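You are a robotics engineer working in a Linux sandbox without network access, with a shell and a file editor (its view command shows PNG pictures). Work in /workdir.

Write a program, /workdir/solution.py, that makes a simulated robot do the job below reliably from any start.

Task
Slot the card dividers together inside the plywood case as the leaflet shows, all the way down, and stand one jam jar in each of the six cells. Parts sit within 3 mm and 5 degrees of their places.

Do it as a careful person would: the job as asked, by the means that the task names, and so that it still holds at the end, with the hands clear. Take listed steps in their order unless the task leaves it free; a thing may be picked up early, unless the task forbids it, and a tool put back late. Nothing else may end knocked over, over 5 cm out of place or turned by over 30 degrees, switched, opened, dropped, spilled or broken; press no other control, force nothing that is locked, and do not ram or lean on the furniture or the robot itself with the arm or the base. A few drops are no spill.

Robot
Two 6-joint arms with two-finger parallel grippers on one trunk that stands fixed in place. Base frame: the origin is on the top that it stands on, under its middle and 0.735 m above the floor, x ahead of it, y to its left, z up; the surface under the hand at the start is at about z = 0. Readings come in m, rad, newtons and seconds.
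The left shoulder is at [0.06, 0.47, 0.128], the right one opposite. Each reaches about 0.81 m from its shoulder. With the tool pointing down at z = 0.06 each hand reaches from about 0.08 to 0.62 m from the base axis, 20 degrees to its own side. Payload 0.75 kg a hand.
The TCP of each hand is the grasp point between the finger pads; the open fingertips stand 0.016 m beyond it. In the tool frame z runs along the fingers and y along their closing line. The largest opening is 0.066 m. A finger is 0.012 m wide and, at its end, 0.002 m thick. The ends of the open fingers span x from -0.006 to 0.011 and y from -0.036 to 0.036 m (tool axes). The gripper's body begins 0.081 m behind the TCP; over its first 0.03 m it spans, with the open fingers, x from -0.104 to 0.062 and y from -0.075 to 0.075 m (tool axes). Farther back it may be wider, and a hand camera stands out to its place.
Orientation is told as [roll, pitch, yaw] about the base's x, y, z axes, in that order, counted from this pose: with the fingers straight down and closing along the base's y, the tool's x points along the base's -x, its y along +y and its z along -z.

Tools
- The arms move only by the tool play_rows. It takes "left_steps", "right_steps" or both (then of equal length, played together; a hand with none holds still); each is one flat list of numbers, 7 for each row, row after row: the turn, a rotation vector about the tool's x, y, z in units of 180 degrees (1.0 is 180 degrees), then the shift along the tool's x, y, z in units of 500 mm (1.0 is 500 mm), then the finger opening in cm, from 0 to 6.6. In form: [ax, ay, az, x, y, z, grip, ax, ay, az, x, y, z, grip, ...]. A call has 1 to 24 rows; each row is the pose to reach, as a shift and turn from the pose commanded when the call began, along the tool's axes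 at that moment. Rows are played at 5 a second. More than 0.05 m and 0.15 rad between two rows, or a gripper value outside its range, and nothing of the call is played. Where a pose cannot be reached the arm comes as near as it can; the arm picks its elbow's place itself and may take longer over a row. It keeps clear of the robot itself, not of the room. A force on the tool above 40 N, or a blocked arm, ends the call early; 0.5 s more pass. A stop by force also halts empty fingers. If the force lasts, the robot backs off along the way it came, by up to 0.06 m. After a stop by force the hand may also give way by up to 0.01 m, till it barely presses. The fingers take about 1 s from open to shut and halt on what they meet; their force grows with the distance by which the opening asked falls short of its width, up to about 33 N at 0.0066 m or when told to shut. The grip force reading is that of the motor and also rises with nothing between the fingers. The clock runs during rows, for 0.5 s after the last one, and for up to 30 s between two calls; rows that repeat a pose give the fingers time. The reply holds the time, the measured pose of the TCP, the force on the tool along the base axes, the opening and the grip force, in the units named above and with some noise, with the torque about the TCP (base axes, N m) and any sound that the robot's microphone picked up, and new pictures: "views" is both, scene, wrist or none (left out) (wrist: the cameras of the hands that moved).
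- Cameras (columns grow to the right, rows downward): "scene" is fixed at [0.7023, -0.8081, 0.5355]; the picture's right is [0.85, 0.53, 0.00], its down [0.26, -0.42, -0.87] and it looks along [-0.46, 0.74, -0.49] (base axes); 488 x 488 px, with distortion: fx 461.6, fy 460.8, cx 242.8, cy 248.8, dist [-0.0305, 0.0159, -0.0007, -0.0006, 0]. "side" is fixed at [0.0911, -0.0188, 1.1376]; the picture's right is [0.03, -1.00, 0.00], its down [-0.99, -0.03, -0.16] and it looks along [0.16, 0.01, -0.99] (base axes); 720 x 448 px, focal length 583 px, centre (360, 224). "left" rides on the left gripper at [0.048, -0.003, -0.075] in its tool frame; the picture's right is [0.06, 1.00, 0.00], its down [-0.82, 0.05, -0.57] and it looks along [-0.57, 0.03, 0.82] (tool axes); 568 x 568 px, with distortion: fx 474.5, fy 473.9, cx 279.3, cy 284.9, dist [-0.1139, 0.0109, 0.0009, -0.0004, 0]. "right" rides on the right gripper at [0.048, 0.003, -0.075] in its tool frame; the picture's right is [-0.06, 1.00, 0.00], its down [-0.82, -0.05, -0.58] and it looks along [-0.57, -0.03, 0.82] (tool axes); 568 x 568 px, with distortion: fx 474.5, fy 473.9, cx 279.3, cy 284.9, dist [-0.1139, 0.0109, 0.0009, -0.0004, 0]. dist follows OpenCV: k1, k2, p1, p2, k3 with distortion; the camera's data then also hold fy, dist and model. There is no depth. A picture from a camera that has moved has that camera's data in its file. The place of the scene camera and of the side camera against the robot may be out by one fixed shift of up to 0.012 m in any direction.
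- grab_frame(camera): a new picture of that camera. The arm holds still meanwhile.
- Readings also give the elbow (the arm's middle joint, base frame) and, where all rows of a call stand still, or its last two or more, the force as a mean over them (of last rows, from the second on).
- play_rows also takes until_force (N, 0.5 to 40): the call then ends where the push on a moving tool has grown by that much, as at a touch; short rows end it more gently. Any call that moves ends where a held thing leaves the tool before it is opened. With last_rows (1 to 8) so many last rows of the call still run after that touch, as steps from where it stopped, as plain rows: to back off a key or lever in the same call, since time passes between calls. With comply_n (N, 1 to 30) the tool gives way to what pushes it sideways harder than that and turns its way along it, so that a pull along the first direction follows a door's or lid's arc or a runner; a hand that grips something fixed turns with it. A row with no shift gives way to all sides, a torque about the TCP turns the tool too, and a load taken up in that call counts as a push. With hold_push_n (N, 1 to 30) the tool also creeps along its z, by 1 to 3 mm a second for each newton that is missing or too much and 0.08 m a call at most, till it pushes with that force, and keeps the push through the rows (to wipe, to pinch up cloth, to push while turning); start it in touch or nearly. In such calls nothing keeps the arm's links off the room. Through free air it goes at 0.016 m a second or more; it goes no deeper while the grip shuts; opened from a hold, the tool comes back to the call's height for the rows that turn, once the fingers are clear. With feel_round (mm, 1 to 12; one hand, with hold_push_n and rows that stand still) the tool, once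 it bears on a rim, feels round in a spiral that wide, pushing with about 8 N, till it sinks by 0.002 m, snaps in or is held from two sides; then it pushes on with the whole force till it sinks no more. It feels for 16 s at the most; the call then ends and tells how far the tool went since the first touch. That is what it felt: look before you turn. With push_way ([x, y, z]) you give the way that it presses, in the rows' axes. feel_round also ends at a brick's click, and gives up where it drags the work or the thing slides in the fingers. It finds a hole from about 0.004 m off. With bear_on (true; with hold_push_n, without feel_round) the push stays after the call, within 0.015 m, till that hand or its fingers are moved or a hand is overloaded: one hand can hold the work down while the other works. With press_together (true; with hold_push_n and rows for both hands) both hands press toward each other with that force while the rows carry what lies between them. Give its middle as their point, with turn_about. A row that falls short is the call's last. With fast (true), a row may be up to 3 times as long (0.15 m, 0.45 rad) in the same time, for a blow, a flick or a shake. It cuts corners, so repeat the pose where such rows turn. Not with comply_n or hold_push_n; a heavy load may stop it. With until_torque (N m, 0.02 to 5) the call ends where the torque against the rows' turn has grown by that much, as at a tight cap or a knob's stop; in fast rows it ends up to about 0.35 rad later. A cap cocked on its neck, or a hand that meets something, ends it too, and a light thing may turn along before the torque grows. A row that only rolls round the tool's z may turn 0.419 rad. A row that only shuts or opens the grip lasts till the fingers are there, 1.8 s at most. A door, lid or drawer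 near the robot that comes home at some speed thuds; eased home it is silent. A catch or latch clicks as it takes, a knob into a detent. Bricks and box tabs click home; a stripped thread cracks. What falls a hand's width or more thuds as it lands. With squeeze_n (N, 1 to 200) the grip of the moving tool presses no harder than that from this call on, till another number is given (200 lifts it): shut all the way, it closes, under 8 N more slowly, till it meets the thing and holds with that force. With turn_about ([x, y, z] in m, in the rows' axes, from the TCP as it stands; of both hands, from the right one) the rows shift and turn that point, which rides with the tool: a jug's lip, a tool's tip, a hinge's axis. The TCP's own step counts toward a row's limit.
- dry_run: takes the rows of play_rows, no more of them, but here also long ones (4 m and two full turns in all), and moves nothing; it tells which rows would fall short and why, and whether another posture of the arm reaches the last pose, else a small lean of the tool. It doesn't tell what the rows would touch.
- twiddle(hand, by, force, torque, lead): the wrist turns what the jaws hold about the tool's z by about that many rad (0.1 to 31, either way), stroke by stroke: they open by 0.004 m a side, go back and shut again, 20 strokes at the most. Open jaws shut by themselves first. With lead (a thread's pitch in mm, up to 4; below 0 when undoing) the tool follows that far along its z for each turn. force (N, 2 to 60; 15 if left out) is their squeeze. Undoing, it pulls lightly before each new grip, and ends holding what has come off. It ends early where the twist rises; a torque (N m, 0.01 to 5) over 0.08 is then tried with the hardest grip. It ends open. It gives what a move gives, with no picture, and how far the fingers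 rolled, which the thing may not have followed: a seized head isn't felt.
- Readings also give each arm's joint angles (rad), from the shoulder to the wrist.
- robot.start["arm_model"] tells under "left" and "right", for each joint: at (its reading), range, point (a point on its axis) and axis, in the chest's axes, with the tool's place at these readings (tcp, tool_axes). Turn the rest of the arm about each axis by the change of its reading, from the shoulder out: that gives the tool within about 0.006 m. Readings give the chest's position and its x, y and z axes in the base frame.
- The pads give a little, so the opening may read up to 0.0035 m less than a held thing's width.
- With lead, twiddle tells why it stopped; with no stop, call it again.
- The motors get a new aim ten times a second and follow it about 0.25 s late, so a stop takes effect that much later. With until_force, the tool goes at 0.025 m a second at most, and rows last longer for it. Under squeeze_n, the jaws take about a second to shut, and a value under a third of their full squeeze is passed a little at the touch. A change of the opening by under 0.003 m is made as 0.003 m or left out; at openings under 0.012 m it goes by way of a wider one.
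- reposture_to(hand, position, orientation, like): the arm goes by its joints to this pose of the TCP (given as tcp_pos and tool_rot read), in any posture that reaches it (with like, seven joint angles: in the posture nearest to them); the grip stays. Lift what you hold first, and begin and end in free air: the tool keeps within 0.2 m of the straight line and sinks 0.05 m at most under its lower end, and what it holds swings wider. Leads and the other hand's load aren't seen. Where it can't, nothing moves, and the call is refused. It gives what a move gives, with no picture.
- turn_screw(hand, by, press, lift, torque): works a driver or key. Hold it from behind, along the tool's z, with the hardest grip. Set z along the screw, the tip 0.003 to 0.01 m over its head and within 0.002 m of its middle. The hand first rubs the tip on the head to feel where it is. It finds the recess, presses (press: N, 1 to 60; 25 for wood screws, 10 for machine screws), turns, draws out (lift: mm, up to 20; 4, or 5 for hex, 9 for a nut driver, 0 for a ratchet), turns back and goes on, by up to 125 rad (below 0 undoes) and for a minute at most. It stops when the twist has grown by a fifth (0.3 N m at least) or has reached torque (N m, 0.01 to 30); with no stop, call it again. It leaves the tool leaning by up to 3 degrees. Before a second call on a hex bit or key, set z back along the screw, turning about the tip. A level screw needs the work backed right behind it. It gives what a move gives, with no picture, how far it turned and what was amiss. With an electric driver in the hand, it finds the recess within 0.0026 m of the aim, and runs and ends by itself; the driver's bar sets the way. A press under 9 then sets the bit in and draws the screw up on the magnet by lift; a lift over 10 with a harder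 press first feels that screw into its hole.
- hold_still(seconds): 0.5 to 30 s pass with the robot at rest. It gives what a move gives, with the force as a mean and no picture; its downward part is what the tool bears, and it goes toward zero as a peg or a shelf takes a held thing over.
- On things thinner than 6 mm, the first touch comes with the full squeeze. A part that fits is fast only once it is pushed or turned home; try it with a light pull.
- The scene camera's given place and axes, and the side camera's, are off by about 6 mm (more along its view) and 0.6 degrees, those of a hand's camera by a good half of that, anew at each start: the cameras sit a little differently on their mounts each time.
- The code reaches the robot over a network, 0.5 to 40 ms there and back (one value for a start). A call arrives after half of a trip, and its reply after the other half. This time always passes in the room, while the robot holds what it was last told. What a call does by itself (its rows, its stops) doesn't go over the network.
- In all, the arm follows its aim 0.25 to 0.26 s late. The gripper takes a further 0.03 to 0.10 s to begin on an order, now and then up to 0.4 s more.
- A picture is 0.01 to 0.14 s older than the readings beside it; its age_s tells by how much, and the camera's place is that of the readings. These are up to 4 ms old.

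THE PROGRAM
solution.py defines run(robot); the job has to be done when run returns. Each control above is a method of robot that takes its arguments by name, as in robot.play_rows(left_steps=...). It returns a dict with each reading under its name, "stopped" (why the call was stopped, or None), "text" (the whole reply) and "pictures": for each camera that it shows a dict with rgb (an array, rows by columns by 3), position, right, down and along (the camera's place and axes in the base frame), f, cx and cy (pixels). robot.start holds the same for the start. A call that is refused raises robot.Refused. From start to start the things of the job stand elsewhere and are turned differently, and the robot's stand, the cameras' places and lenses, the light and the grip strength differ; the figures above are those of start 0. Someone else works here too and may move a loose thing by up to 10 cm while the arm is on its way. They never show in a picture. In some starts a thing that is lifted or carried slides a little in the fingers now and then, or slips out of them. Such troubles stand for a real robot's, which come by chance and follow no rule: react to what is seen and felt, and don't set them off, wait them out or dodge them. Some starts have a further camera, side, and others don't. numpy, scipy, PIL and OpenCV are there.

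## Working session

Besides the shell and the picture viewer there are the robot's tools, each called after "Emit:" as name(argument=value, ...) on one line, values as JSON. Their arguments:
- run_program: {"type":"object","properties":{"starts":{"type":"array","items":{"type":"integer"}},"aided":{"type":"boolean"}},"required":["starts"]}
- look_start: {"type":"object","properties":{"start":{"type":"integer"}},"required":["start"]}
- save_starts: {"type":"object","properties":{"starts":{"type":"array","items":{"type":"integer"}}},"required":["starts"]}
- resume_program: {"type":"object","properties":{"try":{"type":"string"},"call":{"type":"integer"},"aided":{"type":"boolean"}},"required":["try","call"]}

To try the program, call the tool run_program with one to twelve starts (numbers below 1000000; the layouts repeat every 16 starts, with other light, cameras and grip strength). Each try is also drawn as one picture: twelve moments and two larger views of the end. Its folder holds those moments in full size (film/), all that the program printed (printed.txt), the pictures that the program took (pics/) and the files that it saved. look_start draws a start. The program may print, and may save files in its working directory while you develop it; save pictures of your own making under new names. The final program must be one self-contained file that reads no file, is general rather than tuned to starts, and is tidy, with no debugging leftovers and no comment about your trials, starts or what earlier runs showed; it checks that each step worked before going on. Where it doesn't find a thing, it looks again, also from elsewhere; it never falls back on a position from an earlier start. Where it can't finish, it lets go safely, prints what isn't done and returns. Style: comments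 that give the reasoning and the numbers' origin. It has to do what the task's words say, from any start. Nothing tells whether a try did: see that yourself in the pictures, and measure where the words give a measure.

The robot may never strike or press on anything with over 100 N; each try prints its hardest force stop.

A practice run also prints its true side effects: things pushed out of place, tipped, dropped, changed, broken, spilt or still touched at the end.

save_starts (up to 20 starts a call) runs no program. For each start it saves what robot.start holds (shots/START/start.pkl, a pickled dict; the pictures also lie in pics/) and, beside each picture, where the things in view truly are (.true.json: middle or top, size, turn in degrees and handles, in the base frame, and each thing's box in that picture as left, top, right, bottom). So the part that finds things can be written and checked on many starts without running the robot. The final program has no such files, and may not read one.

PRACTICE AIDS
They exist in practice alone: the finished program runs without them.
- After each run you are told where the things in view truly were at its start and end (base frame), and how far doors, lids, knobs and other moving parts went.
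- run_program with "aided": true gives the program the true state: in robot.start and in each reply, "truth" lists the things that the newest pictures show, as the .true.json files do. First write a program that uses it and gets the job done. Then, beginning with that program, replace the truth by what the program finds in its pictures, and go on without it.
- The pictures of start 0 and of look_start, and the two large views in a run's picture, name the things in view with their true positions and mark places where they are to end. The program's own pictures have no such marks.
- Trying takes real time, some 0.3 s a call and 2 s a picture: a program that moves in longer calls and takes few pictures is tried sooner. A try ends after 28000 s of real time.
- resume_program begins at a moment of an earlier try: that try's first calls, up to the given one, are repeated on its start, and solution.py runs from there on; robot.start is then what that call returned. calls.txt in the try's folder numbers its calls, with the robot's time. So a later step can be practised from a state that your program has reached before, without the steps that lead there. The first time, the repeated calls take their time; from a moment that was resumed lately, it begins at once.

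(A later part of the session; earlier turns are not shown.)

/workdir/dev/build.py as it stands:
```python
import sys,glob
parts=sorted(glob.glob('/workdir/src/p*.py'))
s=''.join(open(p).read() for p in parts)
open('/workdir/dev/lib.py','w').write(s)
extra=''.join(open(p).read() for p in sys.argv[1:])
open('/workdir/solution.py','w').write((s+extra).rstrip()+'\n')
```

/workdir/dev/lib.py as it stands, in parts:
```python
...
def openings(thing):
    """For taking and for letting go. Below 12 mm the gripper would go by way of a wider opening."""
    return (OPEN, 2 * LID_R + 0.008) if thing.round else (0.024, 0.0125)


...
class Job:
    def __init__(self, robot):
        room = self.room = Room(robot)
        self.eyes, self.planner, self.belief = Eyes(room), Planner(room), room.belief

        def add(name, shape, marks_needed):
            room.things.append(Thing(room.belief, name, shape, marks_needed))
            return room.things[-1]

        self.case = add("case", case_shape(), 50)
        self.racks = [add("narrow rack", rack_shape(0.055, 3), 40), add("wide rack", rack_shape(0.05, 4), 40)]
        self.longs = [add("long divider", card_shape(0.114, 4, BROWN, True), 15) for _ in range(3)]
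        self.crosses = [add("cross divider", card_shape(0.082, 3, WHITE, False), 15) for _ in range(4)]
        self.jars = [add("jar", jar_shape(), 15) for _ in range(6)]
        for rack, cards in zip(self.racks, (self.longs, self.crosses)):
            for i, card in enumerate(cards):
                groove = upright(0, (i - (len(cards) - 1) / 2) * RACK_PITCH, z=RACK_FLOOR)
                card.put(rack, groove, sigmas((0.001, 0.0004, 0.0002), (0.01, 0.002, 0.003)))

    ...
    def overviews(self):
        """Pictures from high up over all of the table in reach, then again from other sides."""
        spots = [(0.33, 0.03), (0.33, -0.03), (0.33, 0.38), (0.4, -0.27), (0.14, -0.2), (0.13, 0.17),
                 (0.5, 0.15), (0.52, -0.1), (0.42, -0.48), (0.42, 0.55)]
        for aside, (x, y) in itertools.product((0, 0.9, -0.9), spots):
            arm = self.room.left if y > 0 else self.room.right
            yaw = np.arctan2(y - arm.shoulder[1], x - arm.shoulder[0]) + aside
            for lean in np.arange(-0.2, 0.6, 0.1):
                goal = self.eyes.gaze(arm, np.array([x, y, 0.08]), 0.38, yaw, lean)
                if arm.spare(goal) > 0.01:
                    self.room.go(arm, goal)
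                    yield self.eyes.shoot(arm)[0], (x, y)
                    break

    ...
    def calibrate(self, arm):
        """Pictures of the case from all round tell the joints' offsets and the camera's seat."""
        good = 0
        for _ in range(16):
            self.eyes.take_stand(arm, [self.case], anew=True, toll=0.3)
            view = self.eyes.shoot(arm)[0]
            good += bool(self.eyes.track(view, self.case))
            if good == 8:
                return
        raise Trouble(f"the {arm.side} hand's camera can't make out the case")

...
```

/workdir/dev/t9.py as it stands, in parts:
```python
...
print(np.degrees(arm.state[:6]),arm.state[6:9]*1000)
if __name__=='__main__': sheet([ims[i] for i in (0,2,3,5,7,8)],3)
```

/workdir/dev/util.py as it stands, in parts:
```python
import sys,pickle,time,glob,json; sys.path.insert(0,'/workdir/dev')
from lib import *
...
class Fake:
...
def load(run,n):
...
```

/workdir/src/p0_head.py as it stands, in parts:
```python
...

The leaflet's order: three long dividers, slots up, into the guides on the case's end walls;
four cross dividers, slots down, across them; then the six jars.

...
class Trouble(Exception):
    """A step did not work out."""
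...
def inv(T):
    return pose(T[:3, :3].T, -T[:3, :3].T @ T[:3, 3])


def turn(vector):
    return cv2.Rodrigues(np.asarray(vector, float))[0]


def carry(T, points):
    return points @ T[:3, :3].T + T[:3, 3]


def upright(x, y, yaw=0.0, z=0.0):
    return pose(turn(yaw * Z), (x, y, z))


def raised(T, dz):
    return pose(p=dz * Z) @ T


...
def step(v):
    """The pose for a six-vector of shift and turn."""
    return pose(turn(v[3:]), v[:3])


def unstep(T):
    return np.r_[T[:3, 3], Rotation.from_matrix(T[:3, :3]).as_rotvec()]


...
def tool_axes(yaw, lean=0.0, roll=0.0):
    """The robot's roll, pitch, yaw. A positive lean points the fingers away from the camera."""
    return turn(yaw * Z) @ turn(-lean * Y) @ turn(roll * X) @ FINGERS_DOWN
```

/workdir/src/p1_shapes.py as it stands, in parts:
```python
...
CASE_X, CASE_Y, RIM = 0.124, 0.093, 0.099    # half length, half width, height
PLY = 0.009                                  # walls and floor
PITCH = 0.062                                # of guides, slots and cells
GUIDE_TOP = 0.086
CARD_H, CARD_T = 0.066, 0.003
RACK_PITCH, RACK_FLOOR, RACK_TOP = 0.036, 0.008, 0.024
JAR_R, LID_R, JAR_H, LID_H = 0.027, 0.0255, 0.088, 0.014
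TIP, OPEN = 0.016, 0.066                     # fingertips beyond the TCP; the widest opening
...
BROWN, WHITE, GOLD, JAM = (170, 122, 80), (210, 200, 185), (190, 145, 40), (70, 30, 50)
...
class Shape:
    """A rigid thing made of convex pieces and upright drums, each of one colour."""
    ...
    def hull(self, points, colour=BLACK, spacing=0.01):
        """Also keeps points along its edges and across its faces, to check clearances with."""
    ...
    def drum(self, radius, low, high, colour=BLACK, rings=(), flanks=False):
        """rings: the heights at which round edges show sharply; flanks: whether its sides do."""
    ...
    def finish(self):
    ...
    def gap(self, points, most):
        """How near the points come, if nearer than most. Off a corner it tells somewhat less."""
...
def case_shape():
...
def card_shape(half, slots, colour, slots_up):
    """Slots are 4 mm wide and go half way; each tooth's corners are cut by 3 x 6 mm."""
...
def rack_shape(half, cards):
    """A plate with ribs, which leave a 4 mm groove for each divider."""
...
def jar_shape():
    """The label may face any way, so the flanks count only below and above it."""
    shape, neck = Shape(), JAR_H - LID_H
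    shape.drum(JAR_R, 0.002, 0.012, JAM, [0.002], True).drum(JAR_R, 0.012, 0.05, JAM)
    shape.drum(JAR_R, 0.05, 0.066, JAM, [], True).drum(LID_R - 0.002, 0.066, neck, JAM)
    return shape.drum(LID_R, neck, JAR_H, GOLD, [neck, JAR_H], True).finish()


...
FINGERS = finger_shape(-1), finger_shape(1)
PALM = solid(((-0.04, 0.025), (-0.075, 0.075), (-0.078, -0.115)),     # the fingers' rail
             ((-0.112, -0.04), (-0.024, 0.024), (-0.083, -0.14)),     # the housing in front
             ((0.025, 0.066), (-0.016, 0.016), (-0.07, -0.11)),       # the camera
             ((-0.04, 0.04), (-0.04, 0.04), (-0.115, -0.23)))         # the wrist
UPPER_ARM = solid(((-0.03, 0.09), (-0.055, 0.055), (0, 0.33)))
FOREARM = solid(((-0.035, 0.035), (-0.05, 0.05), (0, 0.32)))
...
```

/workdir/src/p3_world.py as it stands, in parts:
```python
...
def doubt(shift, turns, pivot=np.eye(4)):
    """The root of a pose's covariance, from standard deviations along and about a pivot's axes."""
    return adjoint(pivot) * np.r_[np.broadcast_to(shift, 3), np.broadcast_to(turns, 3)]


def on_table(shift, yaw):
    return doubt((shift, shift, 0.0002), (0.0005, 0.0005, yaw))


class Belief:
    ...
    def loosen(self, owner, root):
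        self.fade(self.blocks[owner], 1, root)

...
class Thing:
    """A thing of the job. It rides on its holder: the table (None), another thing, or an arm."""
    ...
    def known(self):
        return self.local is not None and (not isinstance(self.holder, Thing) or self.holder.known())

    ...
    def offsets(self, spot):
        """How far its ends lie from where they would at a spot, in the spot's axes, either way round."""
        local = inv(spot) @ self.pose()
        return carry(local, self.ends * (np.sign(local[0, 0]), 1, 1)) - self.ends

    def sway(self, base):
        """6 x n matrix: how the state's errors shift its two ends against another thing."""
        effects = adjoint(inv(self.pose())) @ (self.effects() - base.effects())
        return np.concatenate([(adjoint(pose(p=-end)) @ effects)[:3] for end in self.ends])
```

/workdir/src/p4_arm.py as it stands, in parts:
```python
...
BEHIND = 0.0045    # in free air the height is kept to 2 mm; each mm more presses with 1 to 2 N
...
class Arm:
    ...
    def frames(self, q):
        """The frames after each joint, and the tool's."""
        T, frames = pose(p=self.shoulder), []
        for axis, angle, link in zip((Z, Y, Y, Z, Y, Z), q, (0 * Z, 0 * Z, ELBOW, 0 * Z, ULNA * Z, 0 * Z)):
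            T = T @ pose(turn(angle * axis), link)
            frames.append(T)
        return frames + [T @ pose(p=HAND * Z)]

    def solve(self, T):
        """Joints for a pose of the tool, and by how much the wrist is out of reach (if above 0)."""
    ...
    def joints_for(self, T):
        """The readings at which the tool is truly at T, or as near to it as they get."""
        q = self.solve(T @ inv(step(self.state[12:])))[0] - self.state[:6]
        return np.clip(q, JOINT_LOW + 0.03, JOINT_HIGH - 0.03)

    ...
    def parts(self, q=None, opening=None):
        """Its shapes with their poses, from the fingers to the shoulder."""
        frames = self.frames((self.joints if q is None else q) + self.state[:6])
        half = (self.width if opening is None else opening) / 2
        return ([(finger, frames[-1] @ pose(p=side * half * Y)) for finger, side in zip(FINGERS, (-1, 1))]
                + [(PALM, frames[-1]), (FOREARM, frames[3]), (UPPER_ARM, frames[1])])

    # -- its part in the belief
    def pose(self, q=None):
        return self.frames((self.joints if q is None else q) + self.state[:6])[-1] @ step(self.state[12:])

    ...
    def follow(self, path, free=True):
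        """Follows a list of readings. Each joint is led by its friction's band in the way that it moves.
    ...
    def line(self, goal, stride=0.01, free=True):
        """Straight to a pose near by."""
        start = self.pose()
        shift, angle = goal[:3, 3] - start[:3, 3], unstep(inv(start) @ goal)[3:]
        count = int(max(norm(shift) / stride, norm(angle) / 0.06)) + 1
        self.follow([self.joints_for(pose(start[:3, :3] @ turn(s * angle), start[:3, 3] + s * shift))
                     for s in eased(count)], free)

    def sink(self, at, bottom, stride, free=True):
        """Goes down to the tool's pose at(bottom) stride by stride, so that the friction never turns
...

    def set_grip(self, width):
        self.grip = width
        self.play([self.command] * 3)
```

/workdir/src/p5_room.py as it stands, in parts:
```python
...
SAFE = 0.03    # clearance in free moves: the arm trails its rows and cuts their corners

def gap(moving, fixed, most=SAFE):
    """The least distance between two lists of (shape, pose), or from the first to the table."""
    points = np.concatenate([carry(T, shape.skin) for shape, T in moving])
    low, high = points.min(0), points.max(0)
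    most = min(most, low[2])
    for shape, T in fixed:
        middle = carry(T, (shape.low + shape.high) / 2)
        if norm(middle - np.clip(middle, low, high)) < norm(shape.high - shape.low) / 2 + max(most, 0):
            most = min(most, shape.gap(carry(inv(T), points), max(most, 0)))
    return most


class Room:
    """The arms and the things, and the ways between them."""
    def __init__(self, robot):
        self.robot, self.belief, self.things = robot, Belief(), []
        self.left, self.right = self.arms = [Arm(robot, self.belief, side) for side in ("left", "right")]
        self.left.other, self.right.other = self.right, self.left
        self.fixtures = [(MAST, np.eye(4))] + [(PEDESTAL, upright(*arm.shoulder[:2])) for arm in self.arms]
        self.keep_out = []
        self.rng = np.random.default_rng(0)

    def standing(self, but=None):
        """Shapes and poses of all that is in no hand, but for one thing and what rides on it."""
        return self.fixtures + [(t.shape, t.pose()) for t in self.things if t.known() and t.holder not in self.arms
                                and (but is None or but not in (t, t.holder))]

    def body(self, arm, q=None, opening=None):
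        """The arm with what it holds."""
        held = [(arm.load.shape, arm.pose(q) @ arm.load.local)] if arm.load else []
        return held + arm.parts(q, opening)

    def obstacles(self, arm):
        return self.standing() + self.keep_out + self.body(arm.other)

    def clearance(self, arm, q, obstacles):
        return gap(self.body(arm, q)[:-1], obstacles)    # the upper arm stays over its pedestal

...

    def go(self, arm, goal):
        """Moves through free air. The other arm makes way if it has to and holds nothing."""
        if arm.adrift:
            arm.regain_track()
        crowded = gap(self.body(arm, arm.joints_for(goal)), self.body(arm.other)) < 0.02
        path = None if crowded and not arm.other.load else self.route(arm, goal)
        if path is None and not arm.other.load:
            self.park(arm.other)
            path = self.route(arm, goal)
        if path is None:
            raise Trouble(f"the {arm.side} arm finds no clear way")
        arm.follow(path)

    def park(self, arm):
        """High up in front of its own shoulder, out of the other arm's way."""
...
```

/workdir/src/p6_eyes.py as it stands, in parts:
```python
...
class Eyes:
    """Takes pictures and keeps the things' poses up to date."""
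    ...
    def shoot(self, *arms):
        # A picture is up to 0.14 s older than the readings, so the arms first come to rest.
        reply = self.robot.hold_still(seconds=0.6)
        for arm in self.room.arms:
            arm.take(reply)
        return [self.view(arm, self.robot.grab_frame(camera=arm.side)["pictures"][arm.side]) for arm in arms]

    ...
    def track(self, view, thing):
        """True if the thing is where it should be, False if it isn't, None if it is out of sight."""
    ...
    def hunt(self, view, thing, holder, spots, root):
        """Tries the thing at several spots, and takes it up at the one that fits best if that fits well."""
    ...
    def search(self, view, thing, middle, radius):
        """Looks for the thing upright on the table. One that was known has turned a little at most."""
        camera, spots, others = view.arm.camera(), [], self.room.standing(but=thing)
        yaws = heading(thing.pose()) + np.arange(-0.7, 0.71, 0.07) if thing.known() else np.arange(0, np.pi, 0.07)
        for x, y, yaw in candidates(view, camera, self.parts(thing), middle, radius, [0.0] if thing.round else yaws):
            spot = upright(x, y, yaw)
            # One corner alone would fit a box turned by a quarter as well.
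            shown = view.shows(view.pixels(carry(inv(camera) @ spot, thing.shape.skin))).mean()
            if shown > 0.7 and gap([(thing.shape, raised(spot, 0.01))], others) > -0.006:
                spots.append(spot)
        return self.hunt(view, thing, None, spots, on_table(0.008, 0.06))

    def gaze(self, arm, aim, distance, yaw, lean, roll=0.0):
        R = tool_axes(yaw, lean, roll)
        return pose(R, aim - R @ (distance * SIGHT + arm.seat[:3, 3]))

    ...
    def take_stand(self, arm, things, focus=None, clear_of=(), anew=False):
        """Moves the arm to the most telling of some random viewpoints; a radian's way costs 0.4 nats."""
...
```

```bash
cd /workdir; python3 - <<'E'
def sub(path, a, b, n=1):
    s=open(path).read(); assert a in s, (path, a[:60]); open(path,'w').write(s.replace(a,b,n))
sub('src/p4_arm.py','''        half = (self.width if opening is None else opening) / 2
        return ([(finger, frames[-1] @ pose(p=side * half * Y)) for finger, side in zip(FINGERS, (-1, 1))]
                + [(PALM, frames[-1]), (FOREARM, frames[3]), (UPPER_ARM, frames[1])])
''','''        return hand(frames[-1], self.width if opening is None else opening) + [(FOREARM, frames[3]),
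                                                                               (UPPER_ARM, frames[1])]
''')
s=open('src/p1_shapes.py').read().rstrip()+'''


def hand(tool, opening):
    return [(finger, tool @ pose(p=side * opening / 2 * Y)) for finger, side in zip(FINGERS, (-1, 1))] + [(PALM, tool)]


'''
open('src/p1_shapes.py','w').write(s)
sub('src/p6_eyes.py','on_table(0.008, 0.06))','on_table(0.008, 0.001 if thing.round else 0.06))')
sub('src/p5_room.py','''        self.keep_out = []
''','''        # Free moves stay above the jars' height everywhere, for a thing may have been moved unseen.
        self.keep_out = [(Shape().drum(2.0, -0.1, JAR_H).finish(), np.eye(4))]
''')
E
cat > src/p7_plan.py <<'E'
# ---------------------------------------------------------------- choosing how to hold a part

CARRY = RIM + 0.02    # a carried part's underside; nothing of the job stands higher than the rim
APPROACH = 0.07       # the hand comes straight down from this far above its grip


class Part(Thing):
    """A divider or a jar. Above its seat, entry is the height at which it meets its lead-ins, and
    drop the greatest at which they guide it well enough to let go."""

    def __init__(self, belief, name, shape, entry, drop):
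        super().__init__(belief, name, shape, 15)
        self.entry, self.drop = entry, drop
        # For taking and for letting go. Below 12 mm the gripper would go by way of a wider opening.
        self.openings = (OPEN, 2 * LID_R + 0.008) if self.round else (0.024, 0.0125)
        self.yaws = np.arange(0, 6.28, np.pi / 18 if self.round else np.pi)

    def solid_at(self, x):
        """Whether a divider's top edge is whole for a finger's width round x."""
        return all(self.shape.gap(np.array([[x + dx, 0, CARD_H - 0.002]]), 1) < 0 for dx in (-0.007, 0, 0.007))

    def grips(self):
        """(cost, the tool's pose in the part's axes), cheapest first. Leaning the hand in the plane
        between the fingers adds up to 0.13 m of reach; a deep grip near the middle holds best."""
        if self.round:    # by the lid, so that the fingertips stay above the dividers
            spots = [(0, (0, 0, JAR_H - 0.006), 0.01)]
        else:
            spots = [(12 * abs(x) + 15 * (0.022 - deep), (x, 0, CARD_H), deep)
                     for x in np.arange(-6, 7) * PITCH / 4 if self.solid_at(x) for deep in (0.014, 0.022)]
        ways = [(cost + abs(lean) + 3 * lean ** 2, pose(tool_axes(0, lean), at) @ pose(p=(deep - TIP) * Z))
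                for cost, at, deep in spots for lean in np.arange(-5, 6) * 0.14]
        return sorted(ways, key=lambda way: way[0])


def cheapest(ways):
    return min(ways, key=lambda way: way[0])


class Planner:
    def __init__(self, room):
        self.room = room

    def hand_room(self, arm, part, spot, grip, opening):
        """Clearance of the hand while it holds the part at a spot; its body should have 8 mm more
        than the fingers. It widens upward, so this holds for the way straight up from there too."""
        parts, others = arm.parts(arm.joints_for(spot @ grip), opening), self.room.standing(but=part)
        return min(gap(parts[:2], others, 0.012), gap(parts[2:4], others + [(part.shape, spot)], 0.02) - 0.008)

    def access(self, arm, part, spot, grip, putting):
        """The cheapest (cost, turn of the spot, height of letting go) for a grip; the cost is inf if none."""
        best = (np.inf, None, None)
        for yaw in part.yaws:
            turned = spot @ upright(0, 0, yaw)
            low = turned @ grip
            spare = min(arm.spare(low), arm.spare(raised(low, CARRY - spot[2, 3])))
            cost = 25 * max(0.025 - spare, 0) + 0.08 * abs(arm.solve(low)[0][5])
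            for rise in np.arange(0, putting * part.drop + 1e-4, 0.003):
                if spare < 0.002 or cost + 25 * rise > best[0]:
                    break
                free = self.hand_room(arm, part, raised(turned, rise), grip, part.openings[putting])
                if free > 0.002:
                    best = cheapest([best, (cost + 25 * rise + 120 * max(0.006 - free, 0), upright(0, 0, yaw), rise)])
        return best

    def direct(self, part, source, seat, arms, bound=np.inf):
        """The cheapest (cost, arm, grip) under a bound for one hand to take the part and put it in."""
        best = (bound, None, None)
        for (cost, grip), arm in itertools.product(part.grips(), arms):
            if cost < best[0]:
                cost += self.access(arm, part, seat, grip, True)[0]
            if cost < best[0]:
                take, turned, _ = self.access(arm, part, source, grip, False)
                if cost + take < best[0]:
                    best = (cost + take, arm, turned @ grip)
        return best

    def options(self, arm, part, spot, putting):
        """All (cost, grip) with which the arm can take the part at a spot, or put it there."""
        ways = [(cost, grip, self.access(arm, part, spot, grip, putting)) for cost, grip in part.grips()]
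        return sorted(((cost + more, turned @ grip) for cost, grip, (more, turned, _) in ways if more < np.inf),
                      key=lambda way: way[0])

    def partners(self, card, grip, options):
        """Those of the options that leave room beside a grip, also as either hand comes or goes."""
        giver = hand(grip, card.openings[1])
        for (cost, other), yaw in itertools.product(options, card.yaws):
            other = upright(0, 0, yaw) @ other
            if norm((grip - other)[:3] @ (0, 0, -0.09, 1)) > 0.14 and all(    # the bodies are about that long
                    gap(hand(raised(other, dz), OPEN if dz > 0 else card.openings[0]), giver, 0.015) > 0.012
                    for dz in np.array([0, 0.5, -0.5, 1, -1]) * APPROACH):
                yield cost, other

    def first_leg(self, part, seat):
        """The cheapest (cost, arm, grip) to take a part with that the other hand is to put in."""
        best = (np.inf, None, None)
        for arm in self.room.arms:
            takes = self.options(arm, part, part.pose(), False)
            puts = self.options(arm.other, part, seat, True) if takes else []
            for cost, grip in takes[:80] if puts else []:
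                if cost + 2 * puts[0][0] < best[0]:    # the second grip has the finer work to do
                    more = puts[0][0] if part.round else next(self.partners(part, grip, puts), (np.inf,))[0]
                    best = cheapest([best, (cost + 2 * more, arm, grip)])
        return best

    def choose(self, parts, seat):
        """(part, arm, grip) to fill a seat with. Passing a part on counts as much as an awkward grip."""
        best = (3.5, None, None, None)
        for part in parts:
            best = cheapest([best, self.direct(part, part.pose(), seat, self.room.arms, best[0]) + (part,)])
        if best[1] is None:
            for part in sorted(parts, key=lambda part: abs(part.pose()[1, 3])):
                best = self.first_leg(part, seat) + (part,)
                if best[1] is None:
                    best = self.direct(part, part.pose(), seat, self.room.arms) + (part,)
                if best[1] is not None:
                    break
            else:
                raise Trouble(f"no hand can bring a {parts[0].name} to its place")
        return best[3], best[1], best[2]

    def meeting(self, giver, seat):
        """A pose in the air for the divider that a hand holds, and the other hand's grip on it."""
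        room, card, taker = self.room, giver.load, giver.other
        grip, fixed = inv(card.local), room.standing() + room.keep_out
        for _, other in itertools.islice(self.partners(card, grip, self.options(taker, card, seat, True)), 12):
            ways = []
            for x, y, yaw, z in room.rng.uniform((0.15, -0.15, -np.pi, 0.13), (0.42, 0.15, np.pi, 0.18), (400, 4)):
                spot = upright(x, y, yaw, z)
                spare = min(arm.spare(raised(spot, dz) @ g) for arm, g in ((giver, grip), (taker, other))
                            for dz in (0, APPROACH))
                if spare > 0.01:
                    ways.append((z - min(spare, 0.04) + 0.1 * norm((spot - seat)[:2, 3]), spot))
            for _, spot in sorted(ways, key=lambda way: way[0]):
                held = room.body(giver, giver.joints_for(spot @ grip))
                comes = [taker.parts(taker.joints_for(raised(spot, dz) @ other), 0.024)[:-1] for dz in (0, APPROACH)]
                if gap(held[:-1], fixed) >= SAFE and all(gap(c, fixed) >= SAFE and gap(c, held[1:]) > 0.01
                                                         for c in comes):
                    return spot, other
        raise Trouble(f"the hands find no way to pass the {card.name} on")

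    def stopover(self, giver, seat):
        """A free spot on the table where a hand can leave its jar and the other can fetch it."""
        room, jar, ways = self.room, giver.load, []
        others = room.standing() + room.keep_out[1:]
        for x, y in room.rng.uniform((0.0, -0.3), (0.45, 0.3), (1500, 2)):
            spot = upright(x, y)
            if len(ways) < 12 and gap([(jar.shape, raised(spot, 0.001))], others, 0.025, False) >= 0.025:
                put, turned, _ = self.access(giver, jar, spot, inv(jar.local), True)
                if put < np.inf:
                    cost = put + self.direct(jar, spot, seat, [giver.other])[0]
                    ways += [(cost, spot @ turned)] if cost < np.inf else []
        if not ways:
            raise Trouble("there is no spot to pass a jar on")
        return cheapest(ways)[1]


E
cat > src/p8_job.py <<'E'
# ---------------------------------------------------------------- the job

def held_doubt(grip, slide):
    """The pads set a part's place across the fingers; in the plane between them it may slide and turn."""
    return doubt((slide, 0.0004, slide), (0.01, 12 * slide, 0.006), grip)


class Job:
    def __init__(self, robot):
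        room = self.room = Room(robot)
        self.eyes, self.planner, belief = Eyes(room), Planner(room), room.belief
        self.belief = belief
        self.case = Thing(belief, "case", case_shape(), 50)
        self.racks = [Thing(belief, "narrow rack", rack_shape(0.055, 3), 40),
                      Thing(belief, "wide rack", rack_shape(0.05, 4), 40)]
        # The guides' lead-ins end 70 mm above a long divider's seat; two crossing slots take hold
        # of each other between 33 and 27 mm above it; a jar is stood on the floor.
        long, cross, jar = card_shape(0.114, 4, BROWN, True), card_shape(0.082, 3, WHITE, False), jar_shape()
        self.longs = [Part(belief, "long divider", long, GUIDE_TOP - PLY, 0.036) for _ in range(3)]
        self.crosses = [Part(belief, "cross divider", cross, 0.034, 0.024) for _ in range(4)]
        self.jars = [Part(belief, "jar", jar, CARD_H, 0.0) for _ in range(6)]
        room.things += [self.case] + self.racks + self.longs + self.crosses + self.jars
        for rack, cards in zip(self.racks, (self.longs, self.crosses)):
            for i, card in enumerate(cards):
                groove = upright(0, (i - (len(cards) - 1) / 2) * RACK_PITCH, z=RACK_FLOOR)
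                card.put(rack, groove, doubt((0.001, 0.0004, 0.0002), (0.01, 0.002, 0.003)))
        self.seats = {}    # of the parts that are in, in the case's axes

    # -- finding things

    def overviews(self, first):
        """Pictures from high up over all of the table in reach, then again from other sides."""
        spots = [(0.33, 0.03), (0.33, -0.03), (0.3, 0.25), (0.33, 0.45), (0.38, -0.3), (0.16, -0.18), (0.13, 0.15),
                 (0.5, -0.15), (0.48, 0.12), (0.4, -0.48), (0.42, 0.6), (0.02, -0.2), (0.02, 0.2)]
        turns = (0, 0.9, -0.9)
        for aside, (x, y) in [*itertools.product(turns, first), *itertools.product(turns, spots)]:
            arm = self.room.left if y > 0 else self.room.right
            arm = arm.other if arm.load else arm
            yaw = np.arctan2(y - arm.shoulder[1], x - arm.shoulder[0]) + aside
            for distance, lean in itertools.product((0.45, 0.38), np.arange(-0.2, 0.6, 0.1)):
                goal = self.eyes.gaze(arm, np.array([x, y, 0.07]), distance, yaw, lean)
                if arm.spare(goal) > 0.01 and self.room.can_go(arm, goal):
                    arm.grip = OPEN
                    self.room.go(arm, goal)
                    yield self.eyes.shoot(arm)[0], (x, y)
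                    break

    def find(self, things, first=()):
        """Looks round till all the things are found, beginning with some spots."""
        missing = list(things)
        for view, middle in self.overviews(first):
            for name in dict.fromkeys(thing.name for thing in missing):    # things of one name are alike
                for thing in [thing for thing in missing if thing.name == name]:
                    if not self.eyes.search(view, thing, middle, 0.24):
                        break
                    missing.remove(thing)
            if not missing:
                return
        raise Trouble(f"a {missing[0].name} is nowhere to be seen")

    def spot(self, view, thing):
        """Tracks a thing that stands on the table, or looks for it round where it was."""
        seen = self.eyes.track(view, thing)
        return self.eyes.search(view, thing, thing.pose()[:2, 3], 0.12) if seen is False else seen

    def calibrate(self, arm):
        """Pictures of the case from all round tell the joints' offsets and the camera's seat."""
        good = 0
        for attempt in range(18):
            if attempt % 6 == 5 and good < attempt - 3:
                self.find([self.case], [self.case.pose()[:2, 3]])
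            self.eyes.take_stand(arm, [self.case], anew=True)
            good += bool(self.spot(self.eyes.shoot(arm)[0], self.case))
            if good == 7:
                return
        raise Trouble(f"the {arm.side} hand's camera can't make out the case")

    def survey(self):
        self.find([self.case])
        # The leaflet leans back from just behind the case, at 57 degrees; that space is left alone.
        corners = carry(self.case.pose(), self.case.shape.skin)
        wedge = [(x, y, z) for x, z in ((0, 0), (0.17, 0.28), (0.4, 0.28), (0.4, 0)) for y in (-0.35, 0.35)]
        self.room.keep_out.append((Shape().hull(np.array(wedge), spacing=1).finish(),
                                   upright(corners[:, 0].max() + 0.02, corners[:, 1].mean())))
        for arm in self.room.arms:
            self.calibrate(arm)
        self.find(self.racks + self.jars)

    # -- taking

    def take(self, arm, part, grip):
        """Looks twice on the way down, grips, and lifts."""
        def at(height):
            return raised(part.pose(), height) @ grip

        base = part.holder if isinstance(part.holder, Thing) else part
        planned, arm.grip = part.pose(), OPEN
        self.room.go(arm, at(APPROACH))
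        self.belief.loosen(base, on_table(0.002, 0.001 if base.round else 0.01))
        for height in (0.04, 0.025):
            if not self.spot(self.eyes.shoot(arm)[0], base):
                self.find([base], [base.pose()[:2, 3]])
                raise Trouble(f"the {base.name} wasn't seen where it had been")
            if np.abs(part.offsets(planned)).max() > 0.012:
                raise Trouble(f"the {base.name} stands elsewhere")
            arm.grip = OPEN if height > 0.03 else part.openings[0]
            arm.line(at(height))
        self.close_on(arm, part, grip)
        start = arm.pose()
        arm.line(raised(start, 0.025), 0.006, False)
        arm.line(raised(start, CARRY - part.pose()[2, 3] + (arm.pose() - start)[2, 3]), 0.015)

    def close_on(self, arm, part, grip):
        if arm.sink(lambda height: raised(part.pose(), height) @ grip, 0, 0.007) > BEHIND:
            raise Trouble(f"the fingers met something above the {part.name}")
        arm.set_grip(0.0)
        if not arm.holds(part):
            arm.set_grip(part.openings[0])
            raise Trouble(f"the fingers missed the {part.name}")
        slid = unstep(inv(arm.pose()) @ part.pose() @ grip) * (1, 0, 1, 0, 1, 0)
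        part.put(arm, step(slid) @ inv(grip), held_doubt(grip, 0.002))
        arm.load = part

    def see_load(self, arm, base, clear_of):
        """The free hand looks till the held part's place against the base is known to 0.6 mm."""
        part, eyes, seen = arm.load, self.eyes, set()
        grip = inv(part.local)
        self.belief.loosen(part, held_doubt(grip, 0.002))
        self.belief.loosen(self.case, on_table(0.002, 0.01))
        for attempt in range(6):
            focus = part.sway(base)[[0, 1, 3, 4]]
            eyes.take_stand(arm.other, [part, self.case][:1 + (base is self.case)], focus, clear_of, attempt > 0)
            for view in eyes.shoot(*([arm.other] if attempt or part.round else [arm.other, arm])):
                if view.arm is arm:
                    eyes.track(view, part), eyes.track(view, self.case)
                    continue
                if base is not self.case or self.spot(view, self.case):
                    seen.add(self.case)
                slides = [arm.pose() @ step((dx, 0, dz, 0, tilt, 0)) @ part.local for dx, dz, tilt in
                          itertools.product((0, -0.01, 0.01), (0, 0.008), (0, -0.12, 0.12))]
                if eyes.track(view, part) or eyes.hunt(view, part, arm, slides, held_doubt(grip, 0.004)):
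                    seen.add(part)
            spread = np.sqrt(np.diag(self.belief.spread(part.sway(base)[[0, 1, 3, 4]])).max())
            if len(seen) == 2 and (spread < 0.0006 or attempt > 1 or base is not self.case):
                return
        if self.case not in seen:
            self.find([self.case], [self.case.pose()[:2, 3]])
        raise Trouble(f"the held {part.name} and the case weren't both made out")

    # -- passing a part to the other hand

    def hand_over(self, giver, seat):
        card, taker = giver.load, giver.other
        spot, grip = self.planner.meeting(giver, seat)
        self.room.go(giver, spot @ inv(card.local))
        self.see_load(giver, taker, ())
        if np.abs(card.offsets(spot)).max() > 0.005:
            giver.line(spot @ inv(card.local))
        self.room.go(taker, raised(card.pose(), APPROACH) @ grip)
        self.eyes.track(self.eyes.shoot(taker)[0], card)
        taker.line(raised(card.pose(), 0.04) @ grip)
        taker.grip = card.openings[0]
        self.close_on(taker, card, grip)
        giver.load = None
        giver.set_grip(card.openings[1])
        giver.line(raised(giver.pose(), APPROACH))
        self.room.park(giver)

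    def set_down(self, arm, spot):
        jar = arm.load

        def at(height):
            return raised(spot, height) @ inv(jar.local)

        self.room.go(arm, at(CARRY))
        self.see_load(arm, arm, arm.parts(arm.joints_for(at(0))))
        arm.sink(at, 0.012, 0.03)
        if abs(arm.sink(at, -0.007, 0.004, False)) > 0.005:
            raise Trouble("the jar met something above the table")
        self.let_go(arm, None, spot, on_table(0.003, 0.001))

    # -- putting in

    def let_go(self, arm, holder, local, root):
        part = arm.load
        arm.line(arm.pose(), free=False)    # takes the pressure off first
        arm.load = None
        part.put(holder, local, root)
        arm.set_grip(part.openings[1])
        arm.line(raised(arm.pose(), 0.025), 0.008)
        arm.line(raised(arm.pose(), CARRY + TIP + 0.02 - arm.pose()[2, 3]), 0.015)

    def insert(self, arm, seat, rise):
        """Lowers the held part till it is rise above its seat, and lets go."""
        part, case, hover = arm.load, self.case, CARRY - PLY

        def at(height):
            return raised(case.pose() @ seat, height) @ inv(part.local)

        self.room.go(arm, at(hover))
        planned = at(0)
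        self.see_load(arm, case, arm.parts(arm.joints_for(at(rise))))
        if np.abs(at(0) - planned)[:3, 3].max() > 0.012:
            raise Trouble(f"the case or the held {part.name} has moved")
        arm.line(at(hover - 0.004))
        arm.sink(at, RIM - PLY + 0.004, 0.004)
        height = arm.sink(at, part.entry + 0.014, 0.008) if part.entry < 0.07 else 0
        if height < part.entry + 0.014 + BEHIND:
            height = arm.sink(at, part.entry + 0.002, 0.004)
        for attempt in range(4):
            if height > part.entry - 0.012:
                height = arm.sink(at, max(part.entry - 0.016, rise), 0.004, False)
            if height < part.entry - 0.011:
                height = arm.sink(at, rise + 0.008, 0.008, False) if height > rise + 0.012 else height
                height = arm.sink(at, rise or -0.005, 0.004, False)
            if height < rise + 0.004:
                return self.let_go(arm, case, seat, doubt((0.001, 0.001, 0.004), (0.02, 0.02, 0.005)))
            height = self.wiggle(arm, at, height, 0.002 + 0.001 * attempt)
        raise Trouble(f"the {part.name} stuck {height * 1000:.0f} mm above its seat")

    def wiggle(self, arm, at, height, width):
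        """Rubbing round in a small circle under a light push takes the friction off the lead-ins."""
        angles = np.arange(13) * np.pi / 3
        ring = [pose(p=width * np.array([np.cos(a), np.sin(a), 0])) @ at(height - 0.005) for a in angles]
        arm.follow([arm.joints_for(T) for T in ring + [at(height - 0.005)]], False)
        return (arm.pose() - at(0))[2, 3]

    def inspect(self, arm, part, seat):
        """Where the part's ends lie against its seat, or None if it isn't seen there."""
        eyes, case, root = self.eyes, self.case, doubt((0.001, 0.001, 0.004), (0.02, 0.02, 0.005))
        self.belief.loosen(case, on_table(0.002, 0.01))
        for attempt in range(4):
            eyes.take_stand(arm, [part, case], part.sway(case), anew=attempt > 0)
            view = eyes.shoot(arm)[0]
            if self.spot(view, case):
                ways = [(0, 0)] if part.round else [(0, 0), (0.008, 0), (0.016, 0), (0.024, 0), (0.032, 0)]
                spots = [case.pose() @ seat @ step((0, 0, dz, 0, tilt, 0)) for dz, tilt in ways]
                if eyes.hunt(view, part, case, spots, root):
                    return part.offsets(case.pose() @ seat)
        return None

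    def recover(self):
        """Lifts the hands straight out of whatever they are in, and sees what they still hold."""
        for arm in self.room.arms:
            part = arm.load
            if part and not arm.holds(part):
                arm.load = None
                part.put(None, None, np.zeros((6, 6)))
                arm.set_grip(part.openings[1])
            low = min(carry(T, shape.skin)[:, 2].min() for shape, T in self.room.body(arm)[:-2])
            if low < CARRY - 0.004:
                arm.line(raised(arm.pose(), CARRY - low), 0.008, False)

    def fill(self, seat, parts):
        """Gets one of the parts into the seat, step by step from wherever things are."""
        for _ in range(12):
            try:
                arm = next((arm for arm in self.room.arms if arm.load), None)
                spot = self.case.pose() @ seat
                if arm is None:
                    part, arm, grip = self.planner.choose([p for p in parts if p not in self.seats and p.known()], spot)
                    self.take(arm, part, grip)
                part = arm.load
                cost, turned, rise = self.planner.access(arm, part, spot, inv(part.local), True)
                if cost < np.inf:
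                    self.insert(arm, seat @ turned, rise)
                    self.seats[part] = seat @ turned
                    return self.inspect(arm, part, seat @ turned)
                if part.round:
                    self.set_down(arm, self.planner.stopover(arm, spot))
                else:
                    self.hand_over(arm, spot)
            except Trouble as trouble:
                print(f"Trying again: {trouble}.")
                self.recover()
        raise Trouble(f"a {parts[0].name} would not go in")

    def work(self):
        self.survey()
        stages = ((self.longs, [upright(0, y * PITCH, 0, PLY) for y in (0, -1, 1)]),
                  (self.crosses, [upright(x * PITCH, 0, np.pi / 2, PLY) for x in (-0.5, 0.5, -1.5, 1.5)]),
                  (self.jars, [upright(x * PITCH, y * PITCH, 0, PLY) for x in (-1, 0, 1) for y in (-0.5, 0.5)]))
        for parts, seats in stages:
            if parts is self.jars:    # the far cells first, while no jar is in the leaning hand's way
                middle = np.mean([jar.pose()[:3, 3] for jar in parts], 0)
                near = min(self.room.arms, key=lambda arm: norm(arm.shoulder - middle)).shoulder
                seats.sort(key=lambda seat: -norm((self.case.pose() @ seat)[:3, 3] - near))
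            for seat in seats:
                self.fill(seat, parts)
        for arm in self.room.arms:
            self.room.park(arm)
E
python3 - <<'E'
import os; os.chdir('/workdir')
def sub(path, a, b, n=1):
    s=open(path).read(); assert a in s, (path, a[:60]); open(path,'w').write(s.replace(a,b,n))
sub('src/p5_room.py','''def gap(moving, fixed, most=SAFE):
    """The least distance between two lists of (shape, pose), or from the first to the table."""''','''def gap(moving, fixed, most=SAFE):
    """The least distance between two lists of (shape, pose), if less than most."""''')
sub('src/p5_room.py','''    most = min(most, low[2])
''','')
sub('src/p7_plan.py',"gap([(jar.shape, raised(spot, 0.001))], others, 0.025, False)","gap([(jar.shape, spot)], others, 0.025)")
sub('src/p6_eyes.py',"gap([(thing.shape, raised(spot, 0.01))], others)","gap([(thing.shape, spot)], others)")
sub('src/p5_room.py','''    def go(self, arm, goal):''','''    def can_go(self, arm, goal):
        """Whether a pose is in free air, were the other arm to make way as far as it may."""
        others = self.obstacles(arm) if arm.other.load else self.standing() + self.keep_out
        return self.clearance(arm, arm.joints_for(goal), others) >= SAFE

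    def go(self, arm, goal):''')
sub('src/p4_arm.py','''    def set_grip(self, width):''','''    def holds(self, part):
        """The pads give, so the opening reads up to 3.5 mm less than the part's width."""
        return 0.045 < self.width < 0.056 if part.round else 0.0005 < self.width < 0.005

    def set_grip(self, width):''')
E
python3 dev/build.py; cat > dev/t15.py <<'E'
# offline planner test on the true layouts
from util import *
def setup(st):
    start=pickle.load(open(f'/workdir/shots/{st}/start.pkl','rb')); th={}
    for f in glob.glob(f'/workdir/shots/{st}/pics/*.true.json'):
        for t in json.load(open(f))['things']: th[(t['name'],tuple(t['centre']))]=t
    th=list(th.values()); job=Job(Fake(start)); Z6=np.zeros((6,6))
    P=lambda t: upright(*t['centre'][:2],np.radians(t['yaw']))
    job.case.put(None,P([t for t in th if 'case' in t['name']][0]),Z6)
    for rack,nm,n in zip(job.racks,('long divider','cross divider'),(3,4)):
        c=[t for t in th if t['name']==nm]; s=[t for t in th if t['name']==('narrow' if n==3 else 'wide')+' divider stand']
        m=np.mean([t['centre'][:2] for t in (s or c)],0); rack.put(None,upright(*m,np.radians(c[0]['yaw'])),Z6)
    js=[t for t in th if 'jam jar' in t['name']]
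    for j,t in zip(job.jars,js): j.put(None,upright(*t['centre'][:2]),Z6)
    corners = carry(job.case.pose(), job.case.shape.skin)
    wedge = [(x, y, z) for x, z in ((0, 0), (0.17, 0.28), (0.4, 0.28), (0.4, 0)) for y in (-0.35, 0.35)]
    job.room.keep_out.append((Shape().hull(np.array(wedge), spacing=1).finish(), upright(corners[:, 0].max() + 0.02, corners[:, 1].mean())))
    return job
def g2s(g): return '%+.0f/%+.2f'%(np.dot(g[:3,3]+TIP*g[:3,2],X)*1000, np.arcsin(np.clip(g[2,0],-1,1))*-1)
if __name__=='__main__':
  for st in map(int,sys.argv[1:]):
    job=setup(st); pl=job.planner; Z6=np.zeros((6,6)); out=[]; t0=time.time()
    stages = ((job.longs, [upright(0, y * PITCH, 0, PLY) for y in (0, -1, 1)]),
                  (job.crosses, [upright(x * PITCH, 0, np.pi / 2, PLY) for x in (-0.5, 0.5, -1.5, 1.5)]),
                  (job.jars, [upright(x * PITCH, y * PITCH, 0, PLY) for x in (-1, 0, 1) for y in (-0.5, 0.5)]))
    for parts,seats in stages:
        if parts is job.jars: seats.sort(key=lambda seat: -norm((job.case.pose() @ seat)[:3, 3] - job.room.right.shoulder))
        for seat in seats:
            spot=job.case.pose()@seat; txt=''
            try:
              for k in range(3):
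                if not any(a.load for a in job.room.arms):
                    free=[p for p in parts if p not in job.seats and p.known()]
                    if not free: break
                    part,arm,grip=pl.choose(free,spot); part.put(arm,inv(grip),Z6); arm.load=part; txt+=arm.side[0]+g2s(grip)
                cost,turned,rise=pl.access(arm,part,spot,inv(part.local),True)
                if cost<np.inf:
                    arm.load=None; part.put(job.case,seat,Z6); job.seats[part]=seat; txt+=' r%.0f c%.1f'%(rise*1000,cost); break
                if part.round:
                    s=pl.stopover(arm,spot); arm.load=None; part.put(None,s,Z6); txt+='>(%.2f,%.2f)'%tuple(s[:2,3])
                else:
                    s,g=pl.meeting(arm,spot); arm.load=None; arm=arm.other; arm.load=part; part.put(arm,inv(g),Z6); txt+='>'+g2s(g)
            except Trouble as e:
                txt+=' FAIL '+str(e)
                for a in job.room.arms:
                    if a.load: a.load.put(job.case,seat,Z6); job.seats[a.load]=seat; a.load=None
            out.append(txt)
    print(st,'%.0fs'%(time.time()-t0)); print('   L',' | '.join(out[:3])); print('   C',' | '.join(out[3:7])); print('   J',' | '.join(out[7:]),flush=True)
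E
cd dev; export OMP_NUM_THREADS=1; (timeout 560 python3 t15.py 0 1 2 3 4 5 6 7 > /tmp/a.txt 2>&1 &) ; timeout 560 python3 t15.py 8 9 10 11 12 13 14 15 > /tmp/b.txt 2>&1; sleep 5; cat /tmp/a.txt /tmp/b.txt
```

```text
0 44s
   L l+58/-0.28 r0 c0.7 | l+12/-0.28 r33 c1.1 | l-74/-0.14>+62/-0.00 r33 c1.0
   C l-27/+0.28 r0 c0.4 | l-24/+0.56 r0 c0.5 | l+4/+0.28 r24 c1.1 | l+59/-0.14>-60/-0.14 r24 c1.1
   J l+1/+0.42 r0 c0.3 | r+1/+0.42 r0 c0.2 | r+1/+0.14 r0 c0.5 | r-1/-0.14 r0 c0.3 | r+0/-0.00 r0 c0.0 | r+0/-0.00 r0 c0.1
1 44s
   L l-12/+0.28 r0 c0.5 | l-76/-0.14>+62/-0.00 r33 c1.0 |  FAIL no hand can bring a long divider to its place
   C l-29/+0.14 r0 c0.1 | l-43/+0.28 r0 c0.2 | l-16/-0.00 r24 c1.1 | l+62/-0.00>-58/-0.28 r24 c1.6
   J l+1/+0.42 r0 c0.1 | r+4/+0.42 r0 c0.2 | r+1/+0.28 r0 c0.5 | r+2/+0.28 r0 c0.4 | r+2/+0.28 r0 c0.2 | r+0/-0.00 r0 c0.3
2 38s
   L l+76/-0.14>-62/-0.00 r0 c0.2 | l-4/-0.28 r33 c1.4 | l+74/-0.14>-62/-0.00 r33 c1.0
   C l-25/+0.42 r0 c0.0 | l-27/+0.28 r0 c0.1 | l+56/-0.42 r24 c1.3 | l-12/+0.28 r24 c1.1
   J r+3/+0.42 r0 c0.2 | r+0/+0.28 r0 c0.2 | r+1/+0.14 r0 c0.3 | r+0/-0.00 r0 c0.1 | r+0/-0.00 r0 c0.0 | r+0/-0.00 r0 c0.1
3 19s
   L l+0/-0.00 r0 c0.1 | l+0/-0.00 r33 c0.9 | l-16/-0.00 r33 c0.9
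   C l+16/-0.00 r0 c0.0 | l+16/-0.00 r0 c0.0 | l+0/-0.00 r24 c1.0 | l+0/-0.00 r24 c1.0
   J l+0/-0.00 r0 c0.0 | l+0/+0.28 r0 c0.2 | r+1/+0.42 r0 c0.3 | r+3/+0.42 r0 c0.3 | r+2/+0.28 r0 c0.3 | r-1/-0.14 r0 c0.5
4 52s
   L l-60/+0.14 r0 c0.2 | l+4/+0.28 r33 c1.0 | l-74/+0.28 r33 c1.1
   C l+27/-0.28 r0 c0.5 | l+60/-0.14>-60/-0.14 r24 c0.7 | l+0/-0.00 r24 c1.2 | l+59/-0.14>-60/-0.14 r24 c1.1
   J r-0/+0.14 r0 c0.3 | r+1/+0.14 r0 c0.1 | r+0/-0.00 r0 c0.0 | r+0/-0.00 r0 c0.1 | r+0/-0.00 r0 c0.0 | r+0/-0.00 r0 c0.1
5 29s
   L l-43/+0.28 r0 c0.4 | l+2/+0.14 r33 c1.0 | l-74/-0.14>+62/-0.00 r33 c1.0
   C l-43/+0.28 r0 c0.5 | l-29/+0.14 r0 c0.2 | l+62/-0.00>-58/-0.28 r24 c1.4 | l+2/+0.14 r24 c1.1
   J l+1/+0.42 r0 c0.4 | r+4/+0.42 r0 c0.2 | r+3/+0.28 r0 c0.3 | r+3/+0.28 r0 c0.2 | r-0/-0.14 r0 c0.4 | r+0/-0.00 r0 c0.1
6 40s
   L l+0/-0.00 r0 c0.0 | l+0/-0.00 r33 c0.8 |  FAIL no hand can bring a long divider to its place
   C l+16/-0.00 r0 c0.1 | l+14/-0.14 r0 c0.3 | l+0/-0.00 r24 c1.1 | l+59/-0.14>-60/-0.14 r24 c1.2
   J l+0/+0.28 r0 c0.2 | r+4/+0.42 r0 c0.3 | r+3/+0.28 r0 c0.4 | r+1/+0.28 r0 c0.2 | r+1/+0.14 r0 c0.1 | r+0/-0.00 r0 c0.1
7 20s
   L l+0/-0.00 r0 c0.1 | l+0/-0.00 r33 c0.9 | l+46/-0.00 r33 c1.0
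   C l+16/-0.00 r0 c0.1 | l+16/-0.00 r0 c0.1 | l+0/-0.00 r24 c1.1 | l+2/+0.14 r24 c1.1
   J l+0/-0.00 r0 c0.0 | l+1/+0.42 r0 c0.2 | l+3/+0.56 r0 c0.1 | r+1/+0.56 r0 c0.5 | r+4/+0.42 r0 c0.2 | r+2/+0.28 r0 c0.5
8 19s
   L l+0/-0.00 r0 c0.1 | l+0/-0.00 r33 c0.9 | l+0/-0.00 r33 c0.9
   C l+16/-0.00 r0 c0.1 | l+16/-0.00 r0 c0.1 | l+0/-0.00 r24 c1.1 | l+0/-0.00 r24 c1.1
   J l+1/+0.42 r0 c0.2 | l+2/+0.42 r0 c0.2 | l+3/+0.56 r0 c0.3 | r+4/+0.42 r0 c0.6 | r+2/+0.42 r0 c0.5 | r+1/+0.42 r0 c0.5
9 36s
   L l-14/+0.14 r0 c0.7 | l-76/-0.14>+62/-0.00 r33 c0.9 | l+0/-0.00 r33 c0.9
   C l-31/-0.00 r0 c0.0 | l-46/-0.00 r0 c0.0 | l+2/+0.14 r24 c1.0 | l+4/+0.28 r24 c1.1
   J r+1/+0.14 r0 c0.3 | r+0/-0.00 r0 c0.1 | r+0/-0.00 r0 c0.0 | r+0/-0.00 r0 c0.0 | r+0/-0.00 r0 c0.1 | r+2/+0.28 r0 c0.2
10 58s
   L l-76/+0.14 r0 c0.0 | l-12/+0.28 r33 c1.0 | l+74/+0.28 r33 c0.9
   C l+22/-0.42 r3 c0.8 | l+60/-0.14>-60/-0.14 r24 c0.7 | l+2/+0.14 r24 c1.1 | l+59/-0.14>-60/-0.14 r24 c1.1
   J r+0/-0.00 r0 c0.3 | r+0/-0.00 r0 c0.0 | r+0/-0.00 r0 c0.0 | r+0/-0.00 r0 c0.1 | r+0/-0.00 r0 c0.0 | r+0/-0.00 r0 c0.1
11 34s
   L l+0/-0.00 r0 c0.1 | l+0/-0.00 r33 c0.9 |  FAIL no hand can bring a long divider to its place
   C l+16/-0.00 r0 c0.2 | l+16/-0.00 r0 c0.0 | l-14/+0.14 r24 c1.3 | l+0/-0.00 r24 c1.0
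   J l+1/+0.42 r0 c0.2 | r+4/+0.42 r0 c0.6 | r+3/+0.42 r0 c0.3 | r+2/+0.28 r0 c0.3 | r+2/+0.28 r0 c0.2 | r-1/-0.14 r0 c0.3
12 17s
   L l+0/-0.00 r0 c0.0 | l+0/-0.00 r33 c0.9 | l+2/+0.14 r33 c0.9
   C l+16/-0.00 r0 c0.1 | l-31/-0.00 r0 c0.1 | l+0/-0.00 r24 c1.1 | l+10/-0.42 r24 c1.7
   J l+0/-0.00 r0 c0.0 | l+2/+0.56 r0 c0.3 | r+5/+0.56 r0 c0.5 | r+3/+0.42 r0 c0.5 | r+3/+0.42 r0 c0.2 | r+2/+0.28 r0 c0.2
13 36s
   L l+4/+0.28 r0 c0.1 | l+2/+0.14 r33 c0.9 | l-74/+0.28 r33 c0.9
   C l+14/-0.14 r0 c0.2 | l+25/-0.42 r3 c0.7 | l+0/-0.00 r24 c1.1 | l+59/-0.14>-60/-0.14 r24 c1.2
   J r+3/+0.42 r0 c0.5 | r+1/+0.28 r0 c0.6 | r+3/+0.28 r0 c0.2 | r-1/-0.14 r0 c0.3 | r+0/-0.00 r0 c0.1 | r+0/-0.00 r0 c0.1
14 35s
   L l-12/+0.28 r0 c0.1 | l+2/+0.14 r33 c1.0 | l+74/-0.28 r33 c1.1
   C l-29/+0.14 r0 c0.2 | l+25/-0.42 r3 c0.8 | l+0/-0.00 r24 c1.1 | l+59/-0.14>-60/-0.14 r24 c1.1
   J l+1/+0.42 r0 c0.2 | r+2/+0.28 r0 c0.3 | r+0/+0.14 r0 c0.1 | r+0/-0.00 r0 c0.2 | r+0/-0.00 r0 c0.0 | r+0/-0.00 r0 c0.1
15 47s
   L l-72/+0.42 r0 c0.2 | l-62/-0.00>+58/-0.28 r33 c1.0 | l-58/+0.28 r33 c1.1
   C l+60/-0.14>-60/-0.14 r24 c0.8 | l+60/-0.14>-60/-0.14 r24 c0.8 | l+60/-0.14>-60/-0.14 r24 c1.2 | l-12/+0.28 r24 c1.6
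   J r+4/+0.42 r0 c0.5 | r+3/+0.28 r0 c0.3 | r+1/+0.28 r0 c0.2 | r+0/+0.14 r0 c0.1 | r+0/-0.00 r0 c0.5 | r+0/-0.00 r0 c0.1
```

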